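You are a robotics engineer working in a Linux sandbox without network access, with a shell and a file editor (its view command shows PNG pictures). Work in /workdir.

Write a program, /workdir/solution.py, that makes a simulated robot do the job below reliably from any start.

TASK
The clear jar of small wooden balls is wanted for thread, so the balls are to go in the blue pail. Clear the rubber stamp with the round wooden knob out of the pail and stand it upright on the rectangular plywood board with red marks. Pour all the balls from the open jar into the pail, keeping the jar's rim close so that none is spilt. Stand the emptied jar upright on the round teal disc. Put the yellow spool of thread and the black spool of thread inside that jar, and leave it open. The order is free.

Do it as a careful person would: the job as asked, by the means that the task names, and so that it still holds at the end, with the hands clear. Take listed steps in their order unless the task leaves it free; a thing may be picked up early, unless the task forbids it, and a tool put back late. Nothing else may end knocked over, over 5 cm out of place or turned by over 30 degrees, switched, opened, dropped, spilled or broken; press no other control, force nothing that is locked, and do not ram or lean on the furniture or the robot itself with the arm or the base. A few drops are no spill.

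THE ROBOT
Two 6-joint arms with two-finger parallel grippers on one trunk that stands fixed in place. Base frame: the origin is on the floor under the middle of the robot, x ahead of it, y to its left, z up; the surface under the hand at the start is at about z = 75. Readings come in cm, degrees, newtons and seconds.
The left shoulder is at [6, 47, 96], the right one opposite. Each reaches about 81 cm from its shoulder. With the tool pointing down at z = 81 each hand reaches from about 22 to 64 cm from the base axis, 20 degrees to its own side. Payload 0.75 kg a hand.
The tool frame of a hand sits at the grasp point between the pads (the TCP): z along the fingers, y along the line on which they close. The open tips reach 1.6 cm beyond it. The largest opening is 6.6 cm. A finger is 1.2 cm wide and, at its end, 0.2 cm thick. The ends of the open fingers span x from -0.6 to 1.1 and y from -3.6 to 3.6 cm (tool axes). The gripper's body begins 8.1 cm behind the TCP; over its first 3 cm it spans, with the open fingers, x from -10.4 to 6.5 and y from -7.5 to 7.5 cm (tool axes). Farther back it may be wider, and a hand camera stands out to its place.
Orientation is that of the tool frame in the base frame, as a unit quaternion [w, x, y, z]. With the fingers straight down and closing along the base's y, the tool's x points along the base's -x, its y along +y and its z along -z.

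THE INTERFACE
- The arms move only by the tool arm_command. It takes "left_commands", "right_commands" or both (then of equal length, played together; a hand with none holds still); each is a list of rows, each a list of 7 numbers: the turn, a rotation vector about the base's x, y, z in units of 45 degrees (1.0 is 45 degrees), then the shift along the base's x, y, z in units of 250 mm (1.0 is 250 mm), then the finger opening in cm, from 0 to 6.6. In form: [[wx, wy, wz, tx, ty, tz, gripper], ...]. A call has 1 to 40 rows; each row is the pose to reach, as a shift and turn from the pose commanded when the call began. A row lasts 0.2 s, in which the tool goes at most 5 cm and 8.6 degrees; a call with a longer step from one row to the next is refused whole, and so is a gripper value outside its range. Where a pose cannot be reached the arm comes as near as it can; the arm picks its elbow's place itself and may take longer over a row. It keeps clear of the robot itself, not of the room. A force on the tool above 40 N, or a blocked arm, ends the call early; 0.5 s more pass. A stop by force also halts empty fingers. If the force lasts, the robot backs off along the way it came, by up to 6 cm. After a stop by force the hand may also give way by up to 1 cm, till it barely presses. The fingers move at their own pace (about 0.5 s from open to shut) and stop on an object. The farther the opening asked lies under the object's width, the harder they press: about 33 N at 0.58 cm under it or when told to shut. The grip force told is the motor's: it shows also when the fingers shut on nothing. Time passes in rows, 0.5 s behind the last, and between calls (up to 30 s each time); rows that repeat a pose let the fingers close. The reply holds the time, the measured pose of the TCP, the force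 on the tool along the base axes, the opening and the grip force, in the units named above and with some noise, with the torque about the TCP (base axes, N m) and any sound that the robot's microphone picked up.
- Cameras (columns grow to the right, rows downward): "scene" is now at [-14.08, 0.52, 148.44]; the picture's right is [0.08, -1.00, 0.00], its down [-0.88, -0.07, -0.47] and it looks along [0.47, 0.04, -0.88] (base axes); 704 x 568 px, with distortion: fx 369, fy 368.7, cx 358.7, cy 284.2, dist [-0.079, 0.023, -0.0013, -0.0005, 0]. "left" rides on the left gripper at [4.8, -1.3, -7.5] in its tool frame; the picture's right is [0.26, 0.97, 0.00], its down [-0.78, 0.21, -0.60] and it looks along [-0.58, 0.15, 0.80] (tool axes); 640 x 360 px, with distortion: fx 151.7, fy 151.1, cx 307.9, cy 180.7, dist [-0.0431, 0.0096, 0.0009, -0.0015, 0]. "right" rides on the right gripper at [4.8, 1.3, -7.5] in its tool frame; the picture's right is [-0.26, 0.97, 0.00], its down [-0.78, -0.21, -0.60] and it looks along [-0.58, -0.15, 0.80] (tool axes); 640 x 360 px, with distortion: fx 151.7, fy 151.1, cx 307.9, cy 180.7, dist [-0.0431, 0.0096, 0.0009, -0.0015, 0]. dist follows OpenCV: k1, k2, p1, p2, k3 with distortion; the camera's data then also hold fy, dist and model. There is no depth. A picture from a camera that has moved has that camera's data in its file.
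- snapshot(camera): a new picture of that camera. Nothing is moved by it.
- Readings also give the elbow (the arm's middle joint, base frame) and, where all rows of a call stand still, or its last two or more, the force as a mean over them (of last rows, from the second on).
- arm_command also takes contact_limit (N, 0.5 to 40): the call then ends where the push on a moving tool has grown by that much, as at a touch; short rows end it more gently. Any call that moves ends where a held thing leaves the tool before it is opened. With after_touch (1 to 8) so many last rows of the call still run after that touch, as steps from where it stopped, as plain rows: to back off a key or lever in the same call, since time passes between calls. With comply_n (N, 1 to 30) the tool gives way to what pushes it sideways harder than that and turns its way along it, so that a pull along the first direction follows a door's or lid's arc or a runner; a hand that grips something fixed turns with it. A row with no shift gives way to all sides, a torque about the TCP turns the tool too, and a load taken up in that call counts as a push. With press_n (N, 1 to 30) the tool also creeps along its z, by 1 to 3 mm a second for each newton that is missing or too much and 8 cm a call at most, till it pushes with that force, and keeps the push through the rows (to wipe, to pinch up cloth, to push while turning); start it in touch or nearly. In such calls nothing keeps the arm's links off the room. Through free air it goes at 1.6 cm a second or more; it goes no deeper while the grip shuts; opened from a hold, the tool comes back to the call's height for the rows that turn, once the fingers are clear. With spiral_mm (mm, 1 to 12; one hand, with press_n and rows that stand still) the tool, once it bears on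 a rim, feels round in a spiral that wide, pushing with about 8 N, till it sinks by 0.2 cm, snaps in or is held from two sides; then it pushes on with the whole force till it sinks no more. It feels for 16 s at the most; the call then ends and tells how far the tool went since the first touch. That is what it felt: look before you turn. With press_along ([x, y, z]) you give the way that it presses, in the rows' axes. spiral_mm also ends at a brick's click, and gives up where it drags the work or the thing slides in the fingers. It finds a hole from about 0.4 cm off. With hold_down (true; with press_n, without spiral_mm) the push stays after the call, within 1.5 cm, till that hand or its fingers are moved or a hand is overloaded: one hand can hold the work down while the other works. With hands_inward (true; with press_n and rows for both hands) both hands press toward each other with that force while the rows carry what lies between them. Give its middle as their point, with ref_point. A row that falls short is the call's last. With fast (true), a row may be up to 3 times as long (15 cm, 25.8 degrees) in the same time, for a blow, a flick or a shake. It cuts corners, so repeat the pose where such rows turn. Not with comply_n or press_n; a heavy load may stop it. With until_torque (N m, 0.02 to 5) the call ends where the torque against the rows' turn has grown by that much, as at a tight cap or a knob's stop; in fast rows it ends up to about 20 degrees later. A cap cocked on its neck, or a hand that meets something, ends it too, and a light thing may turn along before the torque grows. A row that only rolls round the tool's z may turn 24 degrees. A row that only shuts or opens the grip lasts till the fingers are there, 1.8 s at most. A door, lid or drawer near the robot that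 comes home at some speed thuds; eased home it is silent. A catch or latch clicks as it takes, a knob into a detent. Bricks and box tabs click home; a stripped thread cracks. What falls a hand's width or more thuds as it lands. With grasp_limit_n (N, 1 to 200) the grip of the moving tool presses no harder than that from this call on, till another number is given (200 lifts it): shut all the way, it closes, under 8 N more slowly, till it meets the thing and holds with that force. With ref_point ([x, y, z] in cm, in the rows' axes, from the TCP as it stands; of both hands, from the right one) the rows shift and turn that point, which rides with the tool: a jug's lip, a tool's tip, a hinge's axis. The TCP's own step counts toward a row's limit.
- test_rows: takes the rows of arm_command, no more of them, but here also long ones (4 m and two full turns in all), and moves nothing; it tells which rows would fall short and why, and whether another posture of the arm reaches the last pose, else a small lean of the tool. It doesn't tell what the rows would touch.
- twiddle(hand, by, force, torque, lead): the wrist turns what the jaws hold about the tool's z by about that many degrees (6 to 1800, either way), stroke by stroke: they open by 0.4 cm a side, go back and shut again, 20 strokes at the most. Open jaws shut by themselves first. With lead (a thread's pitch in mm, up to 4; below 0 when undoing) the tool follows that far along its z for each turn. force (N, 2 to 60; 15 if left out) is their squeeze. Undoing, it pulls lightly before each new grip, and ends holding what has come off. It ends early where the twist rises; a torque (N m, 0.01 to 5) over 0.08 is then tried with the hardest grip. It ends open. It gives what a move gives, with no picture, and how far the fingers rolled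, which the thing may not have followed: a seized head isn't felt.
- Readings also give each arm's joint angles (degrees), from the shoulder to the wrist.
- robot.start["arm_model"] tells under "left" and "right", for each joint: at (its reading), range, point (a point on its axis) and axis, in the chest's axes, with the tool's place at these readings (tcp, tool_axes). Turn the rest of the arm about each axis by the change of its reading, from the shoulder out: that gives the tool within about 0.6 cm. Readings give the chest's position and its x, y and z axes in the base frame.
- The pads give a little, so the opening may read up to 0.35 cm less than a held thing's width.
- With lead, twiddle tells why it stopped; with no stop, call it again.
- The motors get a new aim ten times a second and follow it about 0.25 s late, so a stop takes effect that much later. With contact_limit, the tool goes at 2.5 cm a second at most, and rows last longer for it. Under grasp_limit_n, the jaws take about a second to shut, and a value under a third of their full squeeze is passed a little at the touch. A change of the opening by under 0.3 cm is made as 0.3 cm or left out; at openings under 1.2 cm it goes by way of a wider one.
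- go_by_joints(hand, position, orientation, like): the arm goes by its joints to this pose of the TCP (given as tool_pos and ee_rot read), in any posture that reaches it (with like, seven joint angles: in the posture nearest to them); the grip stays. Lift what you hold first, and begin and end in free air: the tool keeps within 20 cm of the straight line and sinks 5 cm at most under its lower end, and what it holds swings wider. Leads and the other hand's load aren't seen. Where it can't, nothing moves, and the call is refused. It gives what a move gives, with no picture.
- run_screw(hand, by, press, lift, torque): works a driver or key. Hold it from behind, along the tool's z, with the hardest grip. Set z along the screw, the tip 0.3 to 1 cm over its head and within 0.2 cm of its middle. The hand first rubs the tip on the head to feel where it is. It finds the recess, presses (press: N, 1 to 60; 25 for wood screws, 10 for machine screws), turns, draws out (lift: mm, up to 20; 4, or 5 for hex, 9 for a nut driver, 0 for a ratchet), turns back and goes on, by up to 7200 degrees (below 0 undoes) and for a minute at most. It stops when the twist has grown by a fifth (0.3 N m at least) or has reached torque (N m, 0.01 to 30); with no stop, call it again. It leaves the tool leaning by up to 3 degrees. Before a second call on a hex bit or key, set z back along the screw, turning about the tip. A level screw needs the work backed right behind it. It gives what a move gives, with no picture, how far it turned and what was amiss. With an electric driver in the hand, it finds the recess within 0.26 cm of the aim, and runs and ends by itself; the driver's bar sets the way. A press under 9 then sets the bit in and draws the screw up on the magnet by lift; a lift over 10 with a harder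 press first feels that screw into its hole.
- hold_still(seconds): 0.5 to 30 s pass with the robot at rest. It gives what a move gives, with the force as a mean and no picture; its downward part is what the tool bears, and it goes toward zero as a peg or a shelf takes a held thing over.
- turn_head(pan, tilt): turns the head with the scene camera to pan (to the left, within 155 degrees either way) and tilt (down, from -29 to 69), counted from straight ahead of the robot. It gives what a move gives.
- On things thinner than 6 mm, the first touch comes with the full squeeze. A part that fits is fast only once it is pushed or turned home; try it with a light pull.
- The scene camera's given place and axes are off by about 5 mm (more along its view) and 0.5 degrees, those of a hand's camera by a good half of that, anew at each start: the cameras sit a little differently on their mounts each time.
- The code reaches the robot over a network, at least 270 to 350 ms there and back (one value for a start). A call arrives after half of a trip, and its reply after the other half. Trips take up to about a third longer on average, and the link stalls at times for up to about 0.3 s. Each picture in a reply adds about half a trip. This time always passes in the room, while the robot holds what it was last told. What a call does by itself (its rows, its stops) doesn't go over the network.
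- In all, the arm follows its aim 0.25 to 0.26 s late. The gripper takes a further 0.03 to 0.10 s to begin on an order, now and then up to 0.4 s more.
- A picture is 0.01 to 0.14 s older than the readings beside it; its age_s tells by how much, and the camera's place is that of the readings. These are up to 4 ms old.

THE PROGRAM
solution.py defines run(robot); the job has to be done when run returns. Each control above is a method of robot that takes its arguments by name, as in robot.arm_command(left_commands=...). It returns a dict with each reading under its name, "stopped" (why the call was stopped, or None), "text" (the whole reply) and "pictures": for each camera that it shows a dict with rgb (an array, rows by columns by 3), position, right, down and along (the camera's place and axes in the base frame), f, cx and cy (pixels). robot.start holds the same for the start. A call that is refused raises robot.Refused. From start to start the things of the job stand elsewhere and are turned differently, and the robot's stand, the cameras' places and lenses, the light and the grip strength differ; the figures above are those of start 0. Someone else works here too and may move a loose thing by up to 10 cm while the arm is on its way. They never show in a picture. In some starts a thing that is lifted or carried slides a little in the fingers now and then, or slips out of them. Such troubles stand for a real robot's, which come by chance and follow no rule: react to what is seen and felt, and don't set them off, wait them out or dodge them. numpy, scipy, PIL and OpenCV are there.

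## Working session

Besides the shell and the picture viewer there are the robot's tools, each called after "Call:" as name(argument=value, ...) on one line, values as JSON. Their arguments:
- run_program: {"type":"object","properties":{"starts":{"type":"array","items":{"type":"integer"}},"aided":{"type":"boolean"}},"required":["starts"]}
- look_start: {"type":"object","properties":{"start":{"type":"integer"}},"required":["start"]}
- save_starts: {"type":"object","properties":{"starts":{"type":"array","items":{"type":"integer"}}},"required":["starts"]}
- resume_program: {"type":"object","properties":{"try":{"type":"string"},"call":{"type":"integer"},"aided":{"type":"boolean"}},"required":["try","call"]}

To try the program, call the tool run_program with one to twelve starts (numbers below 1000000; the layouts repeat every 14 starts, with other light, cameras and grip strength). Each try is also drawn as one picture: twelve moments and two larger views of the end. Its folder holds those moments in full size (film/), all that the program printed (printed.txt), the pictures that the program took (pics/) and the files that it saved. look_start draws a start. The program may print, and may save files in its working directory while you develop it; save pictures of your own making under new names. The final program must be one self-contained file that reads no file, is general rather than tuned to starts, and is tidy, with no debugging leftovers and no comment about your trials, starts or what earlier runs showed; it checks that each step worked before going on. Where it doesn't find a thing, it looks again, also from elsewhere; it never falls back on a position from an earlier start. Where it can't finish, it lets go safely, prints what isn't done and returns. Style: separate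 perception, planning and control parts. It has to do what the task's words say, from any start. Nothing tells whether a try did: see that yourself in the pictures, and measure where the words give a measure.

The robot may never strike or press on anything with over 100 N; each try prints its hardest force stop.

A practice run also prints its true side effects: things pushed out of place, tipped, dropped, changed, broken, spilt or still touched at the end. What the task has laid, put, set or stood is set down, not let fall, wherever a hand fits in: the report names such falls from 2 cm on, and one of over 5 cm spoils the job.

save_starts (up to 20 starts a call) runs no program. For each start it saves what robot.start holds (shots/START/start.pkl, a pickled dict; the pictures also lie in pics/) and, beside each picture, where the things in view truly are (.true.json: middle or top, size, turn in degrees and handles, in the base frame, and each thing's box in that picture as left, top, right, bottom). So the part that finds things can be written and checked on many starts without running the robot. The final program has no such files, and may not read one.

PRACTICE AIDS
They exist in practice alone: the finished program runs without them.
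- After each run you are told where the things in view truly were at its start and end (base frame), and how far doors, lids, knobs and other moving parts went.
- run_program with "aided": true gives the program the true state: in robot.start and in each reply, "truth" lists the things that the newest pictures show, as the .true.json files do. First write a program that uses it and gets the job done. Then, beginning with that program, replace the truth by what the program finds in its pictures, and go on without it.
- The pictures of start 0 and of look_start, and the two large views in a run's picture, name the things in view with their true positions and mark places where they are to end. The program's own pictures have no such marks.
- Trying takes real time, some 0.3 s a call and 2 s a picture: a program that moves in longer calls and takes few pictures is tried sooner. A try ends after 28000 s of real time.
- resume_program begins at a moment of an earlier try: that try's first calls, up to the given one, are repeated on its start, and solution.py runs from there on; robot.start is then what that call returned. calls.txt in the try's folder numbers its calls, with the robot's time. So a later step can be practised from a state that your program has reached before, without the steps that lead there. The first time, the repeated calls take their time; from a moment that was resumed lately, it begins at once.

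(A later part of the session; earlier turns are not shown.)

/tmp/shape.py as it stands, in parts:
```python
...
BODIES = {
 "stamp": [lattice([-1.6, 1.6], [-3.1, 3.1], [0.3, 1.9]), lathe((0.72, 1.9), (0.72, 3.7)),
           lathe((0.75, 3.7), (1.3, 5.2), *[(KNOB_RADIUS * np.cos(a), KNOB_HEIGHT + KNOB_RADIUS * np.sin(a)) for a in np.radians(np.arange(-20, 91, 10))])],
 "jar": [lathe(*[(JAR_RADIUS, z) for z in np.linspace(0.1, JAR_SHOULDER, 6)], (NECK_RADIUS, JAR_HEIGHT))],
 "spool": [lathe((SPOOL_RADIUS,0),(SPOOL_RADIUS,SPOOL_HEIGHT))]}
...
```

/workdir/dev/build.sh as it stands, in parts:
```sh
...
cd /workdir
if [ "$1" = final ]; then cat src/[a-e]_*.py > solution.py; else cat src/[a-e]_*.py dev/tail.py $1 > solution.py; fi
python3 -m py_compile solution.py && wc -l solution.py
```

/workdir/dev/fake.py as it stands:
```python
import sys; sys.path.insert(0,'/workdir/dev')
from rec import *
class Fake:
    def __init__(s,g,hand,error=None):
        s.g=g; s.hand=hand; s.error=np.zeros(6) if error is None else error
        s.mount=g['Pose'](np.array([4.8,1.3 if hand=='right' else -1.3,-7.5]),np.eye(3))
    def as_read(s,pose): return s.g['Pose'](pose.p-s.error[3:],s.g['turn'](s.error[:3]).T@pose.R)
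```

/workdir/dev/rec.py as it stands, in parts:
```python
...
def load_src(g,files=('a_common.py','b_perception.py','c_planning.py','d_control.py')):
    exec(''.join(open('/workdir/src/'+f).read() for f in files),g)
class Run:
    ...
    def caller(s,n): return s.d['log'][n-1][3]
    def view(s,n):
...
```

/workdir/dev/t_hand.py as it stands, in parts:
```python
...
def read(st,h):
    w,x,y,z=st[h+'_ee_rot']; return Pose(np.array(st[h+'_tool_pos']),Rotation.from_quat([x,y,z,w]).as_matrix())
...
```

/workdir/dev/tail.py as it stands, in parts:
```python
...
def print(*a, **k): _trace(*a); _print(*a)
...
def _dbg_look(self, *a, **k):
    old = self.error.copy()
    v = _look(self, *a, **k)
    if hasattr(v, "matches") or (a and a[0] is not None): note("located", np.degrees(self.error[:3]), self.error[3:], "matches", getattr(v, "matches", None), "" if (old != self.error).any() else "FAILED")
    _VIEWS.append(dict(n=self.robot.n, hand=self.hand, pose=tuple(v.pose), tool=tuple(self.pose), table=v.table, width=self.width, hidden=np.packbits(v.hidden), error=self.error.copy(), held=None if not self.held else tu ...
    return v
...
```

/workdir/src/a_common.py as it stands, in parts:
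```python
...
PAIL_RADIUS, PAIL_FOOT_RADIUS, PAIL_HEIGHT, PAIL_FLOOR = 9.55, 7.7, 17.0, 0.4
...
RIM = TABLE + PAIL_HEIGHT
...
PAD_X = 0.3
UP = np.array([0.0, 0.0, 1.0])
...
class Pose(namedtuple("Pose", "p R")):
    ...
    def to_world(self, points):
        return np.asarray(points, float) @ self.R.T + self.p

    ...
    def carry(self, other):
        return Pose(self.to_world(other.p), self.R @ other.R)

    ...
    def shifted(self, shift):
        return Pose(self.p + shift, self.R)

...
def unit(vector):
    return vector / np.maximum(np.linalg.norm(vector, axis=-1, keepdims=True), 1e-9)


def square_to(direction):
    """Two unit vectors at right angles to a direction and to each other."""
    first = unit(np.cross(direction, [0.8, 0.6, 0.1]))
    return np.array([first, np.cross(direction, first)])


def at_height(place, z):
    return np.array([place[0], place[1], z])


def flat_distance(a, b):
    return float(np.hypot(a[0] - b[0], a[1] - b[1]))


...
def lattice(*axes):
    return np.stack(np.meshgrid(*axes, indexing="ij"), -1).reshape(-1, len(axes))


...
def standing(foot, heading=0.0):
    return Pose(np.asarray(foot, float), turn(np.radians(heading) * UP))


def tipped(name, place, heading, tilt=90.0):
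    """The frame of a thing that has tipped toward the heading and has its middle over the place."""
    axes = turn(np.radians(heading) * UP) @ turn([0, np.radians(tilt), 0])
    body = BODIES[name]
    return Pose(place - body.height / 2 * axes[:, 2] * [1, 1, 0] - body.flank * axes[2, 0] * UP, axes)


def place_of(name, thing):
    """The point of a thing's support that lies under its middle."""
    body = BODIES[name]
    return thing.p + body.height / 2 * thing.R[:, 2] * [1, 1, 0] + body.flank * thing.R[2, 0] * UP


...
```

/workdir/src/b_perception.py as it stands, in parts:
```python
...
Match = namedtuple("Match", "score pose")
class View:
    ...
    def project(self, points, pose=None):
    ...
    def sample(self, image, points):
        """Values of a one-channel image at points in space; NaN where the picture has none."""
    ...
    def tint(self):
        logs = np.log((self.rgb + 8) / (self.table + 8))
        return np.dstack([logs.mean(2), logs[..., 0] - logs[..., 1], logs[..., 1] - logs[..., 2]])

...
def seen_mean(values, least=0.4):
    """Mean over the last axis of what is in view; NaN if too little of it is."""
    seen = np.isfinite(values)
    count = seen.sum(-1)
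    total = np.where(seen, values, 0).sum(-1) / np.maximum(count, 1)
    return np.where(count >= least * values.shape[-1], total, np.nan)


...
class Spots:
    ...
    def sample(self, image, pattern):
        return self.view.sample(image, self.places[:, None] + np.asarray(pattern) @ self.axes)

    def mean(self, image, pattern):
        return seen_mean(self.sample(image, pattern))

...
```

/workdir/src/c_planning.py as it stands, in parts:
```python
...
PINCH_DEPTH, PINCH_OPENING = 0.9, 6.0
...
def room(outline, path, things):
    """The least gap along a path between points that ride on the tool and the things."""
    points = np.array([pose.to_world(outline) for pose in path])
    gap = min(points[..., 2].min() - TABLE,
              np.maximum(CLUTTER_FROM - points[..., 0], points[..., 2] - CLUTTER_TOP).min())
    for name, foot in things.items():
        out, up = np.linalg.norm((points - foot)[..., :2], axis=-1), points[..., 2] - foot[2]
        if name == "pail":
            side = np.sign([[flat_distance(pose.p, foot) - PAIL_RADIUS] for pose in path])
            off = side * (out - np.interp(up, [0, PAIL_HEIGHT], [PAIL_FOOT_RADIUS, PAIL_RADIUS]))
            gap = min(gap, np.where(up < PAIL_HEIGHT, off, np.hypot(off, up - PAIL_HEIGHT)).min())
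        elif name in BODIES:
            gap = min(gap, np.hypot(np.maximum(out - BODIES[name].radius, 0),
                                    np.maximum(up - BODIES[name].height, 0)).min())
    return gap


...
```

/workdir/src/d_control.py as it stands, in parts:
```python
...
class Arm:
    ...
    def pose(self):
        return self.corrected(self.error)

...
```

View /tmp/m.png

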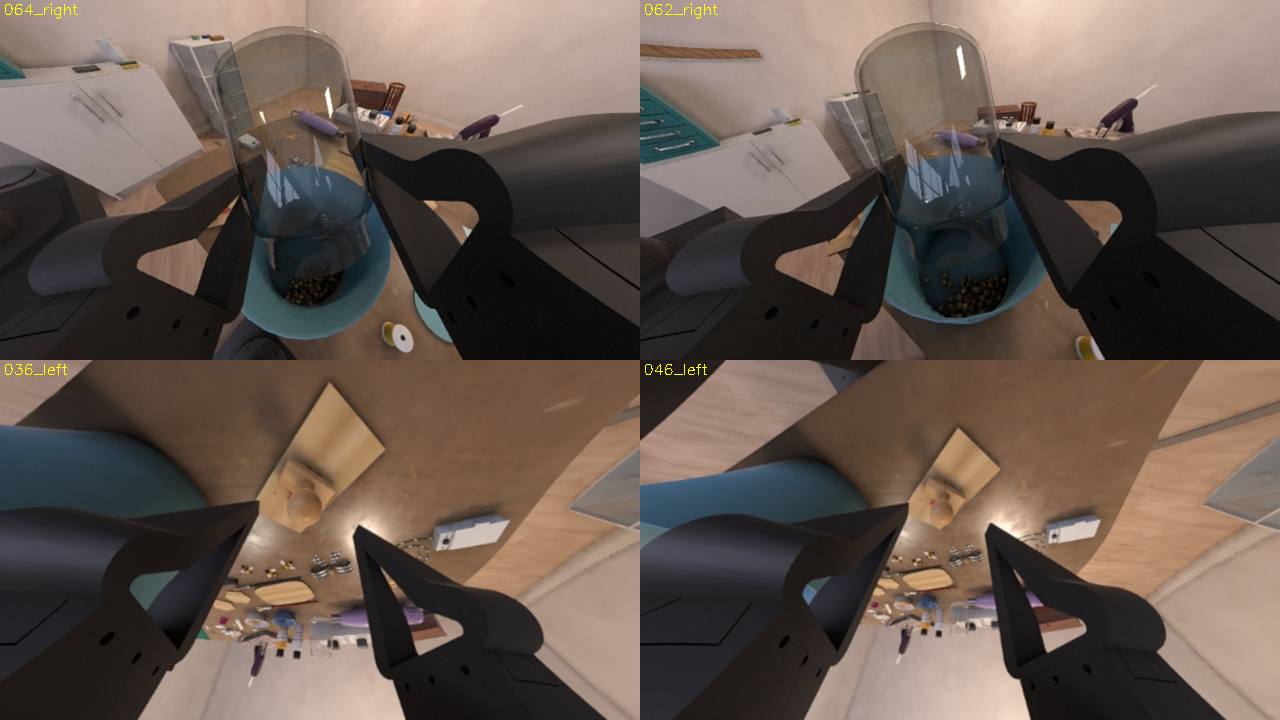

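```bash
cd /workdir && python3 - <<'E'
import re
s=open('dev/tail.py').read()
s=s.replace("held=None if not self.held else tuple(self.held))","held=None if not self.held else (self.held.name, self.held.wrist, tuple(self.held.load)))")
open('dev/tail.py','w').write(s)
s=open('src/c_planning.py').read()
old=s[s.index("            side = np.sign([[flat_distance"):s.index("        elif name in BODIES:")]
new='''            off = out - np.interp(up, [0, PAIL_HEIGHT], [PAIL_FOOT_RADIUS, PAIL_RADIUS])
            inside = np.array([[pose.p[2] < RIM and flat_distance(pose.p, foot) < PAIL_RADIUS] for pose in path])
            beside = np.where(inside, -off, np.abs(off))
            gap = min(gap, np.where(up < PAIL_HEIGHT, beside, np.hypot(off, up - PAIL_HEIGHT)).min())
'''
s=s.replace(old,new)
open('src/c_planning.py','w').write(s)
E
grep -n "def room" -A20 src_v9/c_planning.py; ls runs/010_start12; cat /tmp/shape.py | head -60
```

```text
113:def room(outline, path, things):
114-    """The least gap along a path between points that ride on the tool and the things."""
115-    points = np.vstack([pose.to_world(outline) for pose in path])
116-    gap = min(points[:, 2].min() - TABLE,
117-              np.maximum(CLUTTER_FROM - points[:, 0], points[:, 2] - CLUTTER_TOP).min())
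118-    for name, foot in things.items():
119-        out, up = np.hypot(*(points - foot)[:, :2].T), points[:, 2] - foot[2]
120-        if name == "pail":
121-            wall = np.interp(up, [0, PAIL_HEIGHT], [PAIL_FOOT_RADIUS, PAIL_RADIUS])
122-            gap = min(gap, np.hypot(out - wall, np.maximum(up - PAIL_HEIGHT, 0)).min())
123-        elif name in SHAPES:
124-            beyond = np.maximum(np.column_stack([out, up]) - SHAPES[name], 0)
125-            gap = min(gap, np.linalg.norm(beyond, axis=1).min())
126-    return gap
127-
128-
129-def without(things, *names):
130-    return {name: place for name, place in things.items() if name not in names}
131-
132-
133-def best_reach(arm, grip, place, opening, things):
calls.txt
film
film.png
log.pkl
pics
printed.txt
solution.py
trace.txt
Match = namedtuple("Match", "score pose")

def lathe(*profile):
    return np.vstack([ring(radius, z, 32) for radius, z in profile])

BODIES = {
 "stamp": [lattice([-1.6, 1.6], [-3.1, 3.1], [0.3, 1.9]), lathe((0.72, 1.9), (0.72, 3.7)),
           lathe((0.75, 3.7), (1.3, 5.2), *[(KNOB_RADIUS * np.cos(a), KNOB_HEIGHT + KNOB_RADIUS * np.sin(a)) for a in np.radians(np.arange(-20, 91, 10))])],
 "jar": [lathe(*[(JAR_RADIUS, z) for z in np.linspace(0.1, JAR_SHOULDER, 6)], (NECK_RADIUS, JAR_HEIGHT))],
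 "spool": [lathe((SPOOL_RADIUS,0),(SPOOL_RADIUS,SPOOL_HEIGHT))]}

def standing(foot, heading=0.0):
    return Pose(np.asarray(foot, float), turn(np.radians(heading) * UP))

def lying(middle, heading, length):
    axes = turn(np.radians(heading) * UP) @ turn([0, np.pi / 2, 0])
    return Pose(middle - length / 2 * axes[:, 2], axes)

def outline_of(view, parts):
    """Points on the outline of a body of convex parts as this camera sees it, and their outward normals."""
    sight = unit(np.vstack(parts).mean(0) - view.pose.p)
    plane, hulls, rows = square_to(sight), [], []
    for part in sorted(parts, key=lambda part: part.mean(0) @ sight):
        rays = part - view.pose.p
        flat = (rays @ plane.T / (rays @ sight)[:, None]).astype(np.float32)
        corners = cv2.convexHull(flat, returnPoints=False).ravel()
        loop = np.column_stack([part, flat])[np.r_[corners, corners[0]]]
        length = np.r_[0, np.cumsum(np.linalg.norm(np.diff(loop[:, 3:], axis=0), axis=1))]
        marks = np.arange(0, length[-1], 0.35 / (rays @ sight).mean())
        even = np.column_stack([np.interp(marks, length, column) for column in loop.T])
        along = unit(np.roll(even[:, 3:], -1, 0) - np.roll(even[:, 3:], 1, 0))
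        rows.append(np.column_stack([even, np.column_stack([along[:, 1], -along[:, 0]]) @ plane]))
        hulls.append(flat[corners])
    free = np.array([row for k, own in enumerate(rows) for row in own
                     if all(cv2.pointPolygonTest(hull, tuple(row[3:5]), False) < 0 for j, hull in enumerate(hulls) if j != k)])
    return free[:, :3], free[:, 5:]

def any_edge(view, blur=1.0, floor=0.02):
    tint = cv2.GaussianBlur(view.tint() * [1, 3, 3], (0, 0), blur)
    down, right = np.gradient(tint, axis=(0, 1))
    slope = ((right + 1j * down) ** 2).sum(2)
    size = np.sqrt((right ** 2 + down ** 2).sum(2)) + 1e-9
    field = slope / size / (size + floor)
    def evidence(points, normals, shifts):
        along = view.project(points + 0.05 * np.cross(normals, unit(points - view.pose.p))) - view.project(points)
        wanted = (unit(along) @ [1j, -1]) ** 2
        places = shifts[:, None] + points
        return view.sample(field.real, places) * wanted.real + view.sample(field.imag, places) * wanted.imag
    return evidence

def match_body(view, evidence, name, poses, reach, depth=0.0):
    def best(poses, span, heights):
        matches = []
        for pose in poses:
            points, normals = outline_of(view, [pose.to_world(part) for part in BODIES[name]])
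            sight = points.mean(0) - view.pose.p
            shifts = lattice(span, span, heights) @ np.array([[1, 0, 0], [0, 1, 0], sight / sight[2]])
            score = np.nan_to_num(evidence(points, normals, shifts)).mean(1)
            matches.append(Match(score.max(), pose.shifted(shifts[score.argmax()])))
        return max(matches, key=lambda match: match.score)
```

```bash
cd /workdir && python3 - <<'E'
s=open('src/c_planning.py').read()
old=s[s.index("            inside = np.array([[pose.p[2] < RIM"):s.index("            gap = min(gap, np.where(up < PAIL_HEIGHT, beside")]
new='''            side = np.sign([[flat_distance(pose.p, foot) - PAIL_RADIUS] for pose in path])
            beside = np.where([[pose.p[2] < RIM] for pose in path], side * off, np.abs(off))
'''
s=s.replace(old,new)
open('src/c_planning.py','w').write(s)
E
cat runs/010_start12/printed.txt | cut -c1-200; cat > /tmp/ls.py <<'E'
import sys,glob; sys.path.insert(0,'/workdir/dev')
from fake import *
load_src(globals())
for d in sorted(glob.glob('/workdir/runs/0[01]*')):
    try: r=Run(d,globals())
    except Exception as e: continue
    print(d[-12:],[(n,r.caller(n).split('/')[-2][:6],round(r.views[n]['width'],1)) for n in r.files if n in r.views and r.views[n]['hand']=='left'])
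E
python3 /tmp/ls.py 2>&1 | cut -c1-330; cat runs/011_start0/pics/036_left.json
```

```text
done: ['balls', 'black', 'board', 'jar', 'stamp', 'yellow']
calls 128 real 434 s cpu 11 s
s/007_start2 [(6, 'take_s', 6.6), (9, 'take_s', 5.2), (12, 'take_s', 5.2), (14, 'take_s', 5.2), (17, 'take_s', 2.9), (19, 'stand_', 2.9), (31, 'stand_', 2.8), (34, 'stand_', 6.6), (36, 'stand_', 6.6)]
s/008_start1 [(6, 'take_s', 6.6), (9, 'take_s', 5.4), (12, 'take_s', 5.4), (14, 'take_s', 5.4), (18, 'stand_', 3.0), (28, 'stand_', 6.6)]
s/008_start3 [(5, 'take_s', 6.6), (8, 'take_s', 5.4), (10, 'take_s', 5.4), (12, 'take_s', 5.4), (16, 'stand_', 3.0), (26, 'stand_', 6.6)]
s/008_start4 [(6, 'take_s', 6.6), (9, 'take_s', 5.4), (12, 'take_s', 5.4), (14, 'take_s', 5.4), (18, 'stand_', 3.0), (28, 'stand_', 6.6)]
s/008_start5 [(6, 'take_s', 6.6), (9, 'take_s', 5.4), (12, 'take_s', 5.4), (14, 'take_s', 5.4), (18, 'stand_', 3.0), (28, 'stand_', 6.6)]
s/009_start0 [(5, 'take_s', 6.6), (8, 'take_s', 5.4), (11, 'take_s', 5.4), (15, 'take_s', 3.0), (18, 'stand_', 3.0), (28, 'stand_', 6.6)]
s/009_start3 [(6, 'take_s', 6.6), (8, 'take_s', 5.4), (11, 'take_s', 5.4), (14, 'take_s', 3.0), (17, 'stand_', 3.0), (27, 'stand_', 6.6)]
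s/009_start5 [(6, 'take_s', 6.6), (10, 'take_s', 5.4), (13, 'take_s', 5.4), (16, 'take_s', 3.0), (19, 'stand_', 3.0), (29, 'stand_', 6.6)]
s/009_start6 [(6, 'take_s', 6.6), (9, 'take_s', 5.4), (12, 'take_s', 5.4), (16, 'take_s', 3.0), (19, 'stand_', 3.0), (29, 'stand_', 6.6)]
s/009_start7 [(5, 'take_s', 6.6), (9, 'take_s', 5.4), (12, 'take_s', 5.4), (15, 'take_s', 3.0), (18, 'stand_', 3.0), (28, 'stand_', 6.6)]
s/009_start8 [(5, 'take_s', 6.6), (7, 'take_s', 5.4), (9, 'take_s', 5.4), (16, 'take_s', 3.0), (23, 'take_s', 6.6), (26, 'take_s', 5.4), (29, 'take_s', 5.4)]
/010_start10 [(5, 'take_s', 6.6), (8, 'take_s', 5.4), (11, 'take_s', 5.4), (16, 'take_s', 6.6), (19, 'take_s', 5.4), (22, 'take_s', 5.4), (26, 'take_s', 3.0), (29, 'stand_', 3.0), (40, 'stand_', 6.6)]
/010_start11 [(6, 'take_s', 6.6), (9, 'take_s', 5.4), (12, 'take_s', 5.4), (15, 'take_s', 3.0), (18, 'stand_', 3.0), (31, 'stand_', 3.0), (41, 'stand_', 6.6)]
/010_start12 [(5, 'take_s', 6.6), (8, 'take_s', 5.4), (11, 'take_s', 5.4), (14, 'take_s', 3.0), (17, 'stand_', 3.0), (26, 'stand_', 6.6)]
/010_start13 [(5, 'take_s', 6.6), (8, 'take_s', 5.4), (11, 'take_s', 5.4), (17, 'take_s', 6.6), (20, 'take_s', 5.4), (23, 'take_s', 5.4), (30, 'take_s', 3.0), (33, 'stand_', 3.0), (42, 'stand_', 6.6)]
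/010_start14 [(5, 'take_s', 6.6), (8, 'take_s', 5.4), (11, 'take_s', 5.4), (15, 'take_s', 3.0), (22, 'take_s', 6.6), (25, 'take_s', 5.4), (28, 'take_s', 5.4)]
/010_start15 [(5, 'take_s', 6.6), (8, 'take_s', 5.4), (11, 'take_s', 5.4), (14, 'take_s', 3.0), (17, 'stand_', 3.0), (26, 'stand_', 6.6)]
/010_start16 [(5, 'take_s', 6.6), (8, 'take_s', 5.4), (10, 'take_s', 5.4), (13, 'take_s', 3.0), (16, 'stand_', 3.0), (26, 'stand_', 6.6)]
/010_start17 [(6, 'take_s', 6.6), (9, 'take_s', 5.4), (12, 'take_s', 5.4), (18, 'take_s', 6.6), (20, 'take_s', 5.4), (22, 'take_s', 5.4), (25, 'take_s', 3.0), (28, 'stand_', 3.0), (38, 'stand_', 6.6)]
/010_start18 [(6, 'take_s', 6.6), (8, 'take_s', 5.4), (11, 'take_s', 5.4), (18, 'take_s', 3.0), (21, 'stand_', 3.0), (30, 'stand_', 6.6)]
/010_start19 [(5, 'take_s', 6.6), (8, 'take_s', 5.4), (11, 'take_s', 5.4), (14, 'take_s', 3.0), (20, 'take_s', 6.6), (23, 'take_s', 5.4), (26, 'take_s', 5.4), (29, 'take_s', 3.0), (33, 'stand_', 2.9), (42, 'stand_', 6.6), (47, 'take_s', 6.6)]
/010_start20 [(6, 'take_s', 6.6), (9, 'take_s', 5.4), (12, 'take_s', 5.4), (19, 'take_s', 3.0), (22, 'stand_', 3.0), (32, 'stand_', 6.6)]
/010_start21 [(5, 'take_s', 6.6), (8, 'take_s', 5.4), (11, 'take_s', 5.4), (14, 'take_s', 3.0), (17, 'stand_', 3.0), (27, 'stand_', 6.6)]
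{"position": [31.75, 28.02, 93.92], "right": [0.3345, 0.9399, -0.0687], "down": [0.6984, -0.1983, 0.6876], "along": [0.6326, -0.278, -0.7228], "f": 151.7, "cx": 307.9, "cy": 180.7, "fy": 151.1, "dist": [-0.0431, 0.0096, 0.0009, -0.0015, 0], "model": "radial", "age_s": 0.037}
```

```bash
cd /workdir && cat > /tmp/sh2.py <<'E'
def outline_of(view, parts):
    """For each convex part, the points of its outline that this camera sees, and their outward normals."""
    sight = unit(np.vstack(parts).mean(0) - view.pose.p)
    plane, hulls, rims = square_to(sight), [], []
    for part in parts:
        rays = part - view.pose.p
        depth = rays @ sight
        flat = (rays @ plane.T / depth[:, None]).astype(np.float32)
        corners = cv2.convexHull(flat, returnPoints=False).ravel()
        loop = np.r_[corners, corners[0]]
        length = np.r_[0, np.cumsum(np.linalg.norm(np.diff(flat[loop], axis=0), axis=1))]
        marks = np.arange(0, length[-1], 0.35 / depth.mean())
        even = np.column_stack([np.interp(marks, length, column)
                                for column in np.column_stack([flat, part / depth[:, None], 1 / depth])[loop].T])
        along = unit(np.roll(even[:, :2], -1, 0) - np.roll(even[:, :2], 1, 0))
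        rims.append(np.column_stack([even[:, :2], even[:, 2:5] / even[:, 5:],
                                     np.column_stack([along[:, 1], -along[:, 0]]) @ plane]))
        hulls.append((flat[corners], depth.mean()))
    out=[]
    for own, rim in enumerate(rims):
        for row in rim:
            d=(row[2:5]-view.pose.p)@sight
            if all(cv2.pointPolygonTest(hull, tuple(row[:2]), False) < 0 or depth > d + BEHIND
                            for other, (hull,depth) in enumerate(hulls) if other != own):
                out.append(np.r_[row,own])
    free=np.array(out)
    return free[:, 2:5], free[:, 5:8], free[:,8]
BEHIND=1.5
def any_edges(view, blur=1.0, floor=0.02, w=(1,3,3)):
    down, right = np.gradient(cv2.GaussianBlur(view.tint() * w, (0, 0), blur), axis=(0, 1))
    size = np.sqrt((right ** 2 + down ** 2).sum(2)) + 1e-9
    field = ((right + 1j * down) ** 2).sum(2) / size / (size + floor)
    def judge(points, normals, shifts):
        along = view.project(points + 0.05 * np.cross(normals, unit(points - view.pose.p))) - view.project(points)
        wanted, places = (unit(along) @ [1j, -1]) ** 2, shifts[:, None] + points
        return view.sample(field.real, places) * wanted.real + view.sample(field.imag, places) * wanted.imag
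    return judge
def combine(ev,part,mode):
    a=seen_mean(ev[:,part==0],0.5); b=seen_mean(ev[:,part>0],0.5)
    if mode=='all': return np.nan_to_num(seen_mean(ev,0.6))
    if mode=='mean': return np.nan_to_num((a+b)/2)
    if mode=='geo': return np.nan_to_num(np.sqrt(np.maximum(a,0)*np.maximum(b,0)))
    if mode=='min': return np.nan_to_num(np.minimum(a,b))
def match_body(view, judge, name, poses, reach, depth=0.0, mode='geo'):
    def best(poses, span, rises):
        matches = []
        for pose in poses:
            points, normals, part = outline_of(view, [pose.to_world(part) for part in BODIES[name].parts])
            sight = points.mean(0) - view.pose.p
            shifts = lattice(span, span, rises) @ np.array([[1, 0, 0], [0, 1, 0], sight / sight[2]])
            scores = combine(judge(points, normals, shifts),part,mode)
            matches.append(Match(scores.max(), pose.shifted(shifts[scores.argmax()])))
        return max(matches, key=lambda match: match.score)
    rough = best(poses, np.arange(-reach, reach, 0.25), [0])
    view.rough=rough.score; rough=rough.pose
    middle = place_of(name, rough)
    spun = [standing(middle, angle).carry(rough.shifted(-middle))
            for angle in (range(-6, 7, 3) if len(poses) > 1 else [0])]
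    return best(spun, np.arange(-0.49, 0.5, 0.07), np.arange(-depth, depth + 0.01, 0.2))
def draw(view,name,pose,img=None,col=(0,255,0),S=3):
    if img is None: img=cv2.resize(view.rgb.astype(np.uint8)[...,::-1],None,fx=S,fy=S,interpolation=cv2.INTER_CUBIC)
    pts=outline_of(view,[pose.to_world(p) for p in BODIES[name].parts])[0]
    for u,v in view.project(pts): cv2.circle(img,(int((u+.5)*S),int((v+.5)*S)),1,col,-1)
    return img
def crop(view,img,point,size=240,S=3):
    u,v=((view.project(point)+.5)*S).astype(int); 
    pad=cv2.copyMakeBorder(img,size,size,size,size,cv2.BORDER_CONSTANT)
    return pad[v+size//2:v+size//2+size,u+size//2:u+size//2+size].copy()
E
cat > /tmp/ts.py <<'E'
import sys,glob,time; sys.path.insert(0,'/workdir/dev')
from fake import *
load_src(globals()); exec(open('/tmp/sh2.py').read())
np.set_printoptions(suppress=True,precision=2,linewidth=200)
mode=sys.argv[1]; floor=float(sys.argv[2]); tiles=[]
for d in sorted(glob.glob('/workdir/runs/0[01]*')):
    try: r=Run(d,globals())
    except Exception as e: continue
    ns=[n for n in r.files if n in r.views and r.views[n]['hand']=='left' and 'stand_' in r.caller(n) and r.views[n]['width']>6]
    for n in ns[:1]:
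        v=r.view(n); near=at_height(v.tool.to_world([PAD_X,0,PINCH_DEPTH]),75.6)
        J=any_edges(v,floor=floor)
        a=match_body(v,J,'stamp',[standing(near,h) for h in range(0,180,12)],6,1.4,mode); ra=v.rough
        b=match_body(v,J,'stamp',[tipped('stamp',near,h,t) for h in range(0,360,12) for t in (90,70,50)],4,1.4,mode); rb=v.rough
        print(d[-11:],n,'stand %.2f %.2f'%(ra,a.score),a.pose.p-near,'tipped %.2f %.2f'%(rb,b.score),flush=True)
        img=draw(v,'stamp',a.pose); t=crop(v,img,near+4*UP,300); cv2.putText(t,d[-11:],(2,14),0,.5,(0,255,255)); tiles.append(t)
while len(tiles)%5: tiles.append(tiles[0]*0)
cv2.imwrite('/tmp/m.png',np.vstack([np.hstack(tiles[i:i+5]) for i in range(0,len(tiles),5)]))
E
time python3 /tmp/ts.py geo 0.02
```

```text
/007_start2 34 stand 0.53 0.66 [ 0.32 -0.61  0.  ] tipped 0.44 0.55
/008_start1 28 stand 0.54 0.59 [ 1.27 -0.51 -0.2 ] tipped 0.33 0.41
/008_start3 26 stand 0.53 0.59 [ 0.91 -0.9  -0.4 ] tipped 0.34 0.42
/008_start4 28 stand 0.56 0.61 [ 1.6  -0.11 -0.6 ] tipped 0.54 0.56
/008_start5 28 stand 0.58 0.65 [ 1.37 -0.59 -0.4 ] tipped 0.32 0.37
/009_start0 28 stand 0.56 0.58 [ 1.09 -0.79 -0.2 ] tipped 0.36 0.34
/009_start3 27 stand 0.54 0.59 [ 1.42 -0.91 -0.8 ] tipped 0.32 0.37
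/009_start5 29 stand 0.53 0.61 [ 1.21 -0.35 -0.6 ] tipped 0.35 0.33
/009_start6 29 stand 0.58 0.60 [ 0.91 -0.55 -0.8 ] tipped 0.47 0.56
/009_start7 28 stand 0.51 0.57 [ 1.89 -0.6  -0.4 ] tipped 0.31 0.38
010_start10 40 stand 0.49 0.60 [ 1.08 -0.63 -0.6 ] tipped 0.49 0.57
010_start11 41 stand 0.53 0.60 [ 0.86  0.11 -0.4 ] tipped 0.37 0.47
010_start12 26 stand 0.50 0.57 [ 1.01 -0.67 -0.2 ] tipped 0.36 0.56
010_start13 42 stand 0.56 0.62 [ 0.83 -1.4  -0.4 ] tipped 0.33 0.38
010_start15 26 stand 0.56 0.63 [ 0.76 -0.27 -0.2 ] tipped 0.34 0.48
010_start16 26 stand 0.55 0.61 [ 0.99 -0.26 -0.4 ] tipped 0.37 0.42
010_start17 38 stand 0.46 0.53 [ 1.34 -0.98 -0.8 ] tipped 0.36 0.47
010_start18 30 stand 0.47 0.59 [ 1.25 -0.32  0.  ] tipped 0.36 0.44
010_start19 42 stand 0.51 0.58 [ 0.39 -1.02 -0.2 ] tipped 0.32 0.46
010_start20 32 stand 0.56 0.60 [ 0.9 -0.1 -0.2] tipped 0.41 0.47
010_start21 27 stand 0.43 0.56 [ 0.92 -0.39 -0.4 ] tipped 0.33 0.41
real	0m27.880s
user	0m28.004s
sys	0m0.621s
```

View /tmp/m.png

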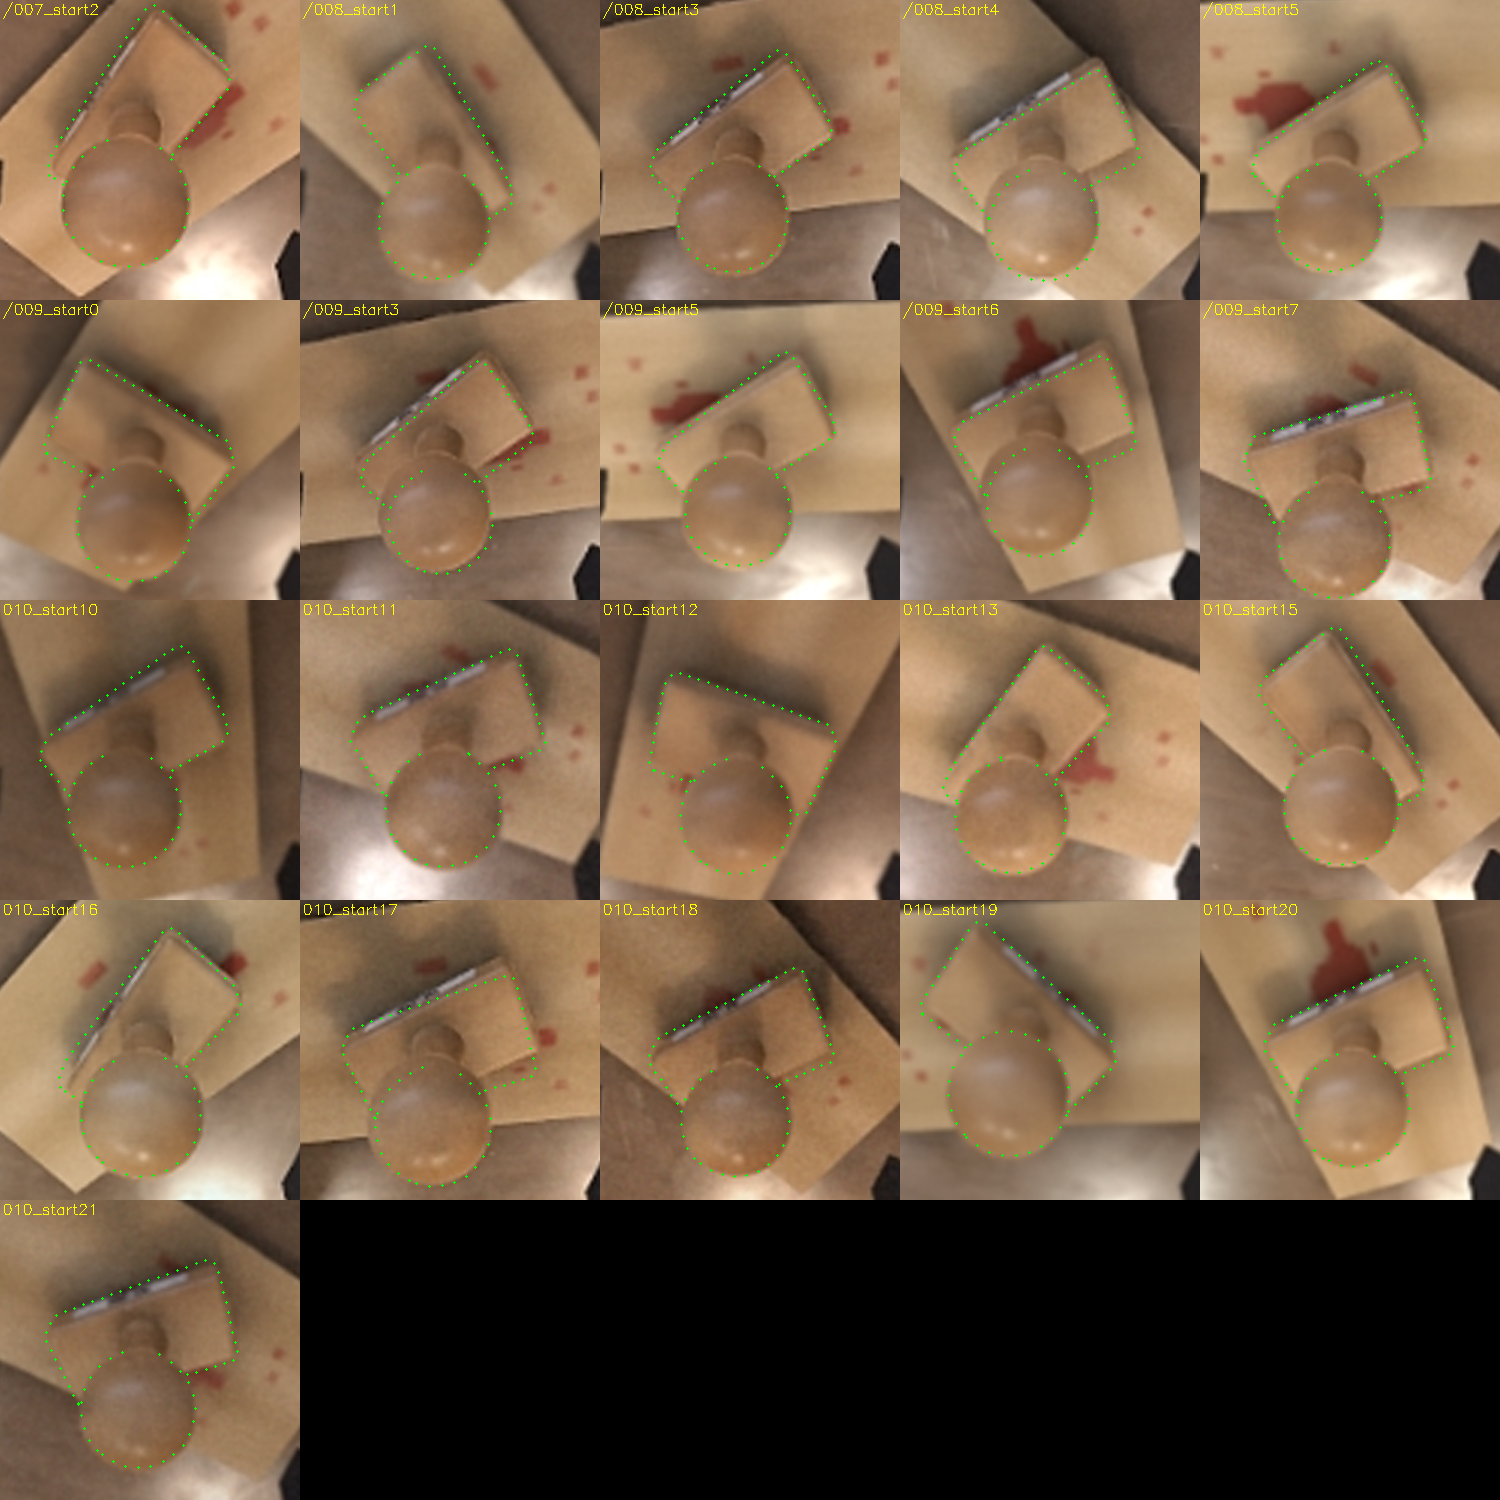

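```bash
cd /workdir && cat > /tmp/ts2.py <<'E'
import sys,glob,time; sys.path.insert(0,'/workdir/dev')
from fake import *
load_src(globals()); exec(open('/tmp/sh2.py').read())
np.set_printoptions(suppress=True,precision=2,linewidth=200)
mode='geo'; floor=0.02; tiles=[]; rng=np.random.default_rng(0)
def both(v,near,reach,tilts):
    J=any_edges(v,floor=floor)
    a=match_body(v,J,'stamp',[standing(near,h) for h in range(0,180,12)],reach,1.4,mode)
    b=match_body(v,J,'stamp',[tipped('stamp',near,h,t) for h in range(0,360,12) for t in tilts],reach,1.4,mode)
    return a,b
what=sys.argv[1]
for d in sorted(glob.glob('/workdir/runs/0[01]*')):
    try: r=Run(d,globals())
    except Exception as e: continue
    L=[n for n in r.files if n in r.views and r.views[n]['hand']=='left']
    if what=='board':
        for n in [n for n in L if 'stand_' in r.caller(n) and r.views[n]['width']>6][:1]:
            v=r.view(n); near=at_height(v.tool.to_world([PAD_X,0,PINCH_DEPTH]),75.6); a,b=both(v,near,6,(90,))
            print(d[-11:],n,'%.2f %.2f'%(a.score,b.score),end=' | ')
    if what=='pail':
        ns=[n for n in L if 'take_' in r.caller(n) and r.views[n]['width']>5]
        g=r.view([n for n in ns if r.views[n]['width']<6][1]); near=at_height(g.tool.p,75.4); out=[]
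        for n in ns:
            v=r.view(n); a,b=both(v,near,4,(90,70,50)); out.append('%d: %.2f/%.2f'%(n,a.score,b.score))
        print(d[-11:],*out,flush=True)
    if what=='neg':
        R=[n for n in r.files if n in r.views and r.views[n]['hand']=='right' and 'spool' in r.caller(n) and r.views[n]['width']>4][:1]
        for n in R+L[:1]:
            v=r.view(n); near=at_height(v.tool.p,75)+(np.array([0,15*rng.choice([-1,1]),0]) if n in L else 0); a,b=both(v,near,7,(90,)); print('%.2f %.2f'%(a.score,b.score),end=' | ')
E
(python3 /tmp/ts2.py board; echo; python3 /tmp/ts2.py neg) > /tmp/o1 2>&1 & python3 /tmp/ts2.py pail; wait; cat /tmp/o1
```

```text
/007_start2 6: 0.86/0.48 9: 0.83/0.43 12: 0.81/0.40 14: 0.75/0.48
/008_start1 6: 0.77/0.46 9: 0.82/0.45 12: 0.82/0.45 14: 0.78/0.47
/008_start3 5: 0.78/0.44 8: 0.84/0.41 10: 0.81/0.49 12: 0.73/0.49
/008_start4 6: 0.81/0.49 9: 0.80/0.45 12: 0.79/0.45 14: 0.76/0.41
/008_start5 6: 0.82/0.51 9: 0.83/0.43 12: 0.82/0.49 14: 0.77/0.48
/009_start0 5: 0.79/0.46 8: 0.83/0.46 11: 0.82/0.43
/009_start3 6: 0.80/0.49 8: 0.83/0.45 11: 0.78/0.47
/009_start5 6: 0.81/0.48 10: 0.83/0.50 13: 0.82/0.46
/009_start6 6: 0.83/0.46 9: 0.79/0.44 12: 0.79/0.43
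/009_start7 5: 0.78/0.44 9: 0.75/0.45 12: 0.74/0.39
/009_start8 5: 0.84/0.47 7: 0.81/0.49 9: 0.81/0.41 23: 0.58/0.86 26: 0.45/0.88 29: 0.39/0.79
010_start10 5: 0.82/0.44 8: 0.78/0.41 11: 0.75/0.39 16: 0.81/0.45 19: 0.78/0.50 22: 0.77/0.40
010_start11 6: 0.80/0.45 9: 0.77/0.39 12: 0.74/0.44
010_start12 5: 0.78/0.47 8: 0.79/0.46 11: 0.76/0.42
010_start13 5: 0.84/0.46 8: 0.82/0.44 11: 0.78/0.43 17: 0.84/0.47 20: 0.80/0.43 23: 0.80/0.39
010_start14 5: 0.75/0.45 8: 0.82/0.44 11: 0.81/0.40 22: 0.49/0.85 25: 0.38/0.78 28: 0.47/0.77
010_start15 5: 0.83/0.43 8: 0.82/0.43 11: 0.79/0.40
010_start16 5: 0.84/0.46 8: 0.81/0.44 10: 0.80/0.39
010_start17 6: 0.84/0.45 9: 0.80/0.45 12: 0.77/0.41 18: 0.83/0.45 20: 0.80/0.39 22: 0.77/0.42
010_start18 6: 0.83/0.52 8: 0.80/0.39 11: 0.70/0.43
010_start19 5: 0.83/0.46 8: 0.83/0.46 11: 0.83/0.43 20: 0.83/0.47 23: 0.86/0.44 26: 0.83/0.39 47: 0.19/0.24
010_start20 6: 0.84/0.47 9: 0.79/0.47 12: 0.79/0.43
010_start21 5: 0.75/0.47 8: 0.72/0.40 11: 0.75/0.42
/007_start2 34 0.66 0.32 | /008_start1 28 0.59 0.37 | /008_start3 26 0.59 0.31 | /008_start4 28 0.61 0.36 | /008_start5 28 0.65 0.33 | /009_start0 28 0.58 0.34 | /009_start3 27 0.59 0.35 | /009_start5 29 0.61 0.25 | /009_start6 29 0.60 0.33 | /009_start7 28 0.57 0.30 | 010_start10 40 0.60 0.32 | 010_start11 41 0.60 0.42 | 010_start12 26 0.57 0.38 | 010_start13 42 0.62 0.40 | 010_start15 26 0.63 0.34 | 010_start16 26 0.61 0.46 | 010_start17 38 0.53 0.35 | 010_start18 30 0.59 0.43 | 010_start19 42 0.58 0.28 | 010_start20 32 0.60 0.36 | 010_start21 27 0.56 0.36 | 
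0.45 0.33 | 0.25 0.24 | 0.37 0.27 | 0.50 0.33 | 0.14 0.23 | 0.42 0.39 | 0.34 0.42 | 0.33 0.34 | 0.23 0.29 | 0.52 0.33 | 0.30 0.26 | 0.30 0.42 | 0.26 0.28 | 0.40 0.43 | 0.21 0.30 | 0.35 0.38 | 0.50 0.34 | 0.34 0.26 | 0.40 0.37 | 0.39 0.25 | 0.33 0.31 | 0.43 0.29 | 0.38 0.17 | 0.40 0.37 | 0.50 0.35 | 0.53 0.41 | 0.43 0.37 | 0.30 0.25 | 0.49 0.36 | 0.29 0.19 | 0.52 0.32 | 0.31 0.28 | 0.45 0.24 | 0.27 0.30 | 0.40 0.46 | 0.44 0.35 | 0.40 0.36 | 0.50 0.31 | 
```

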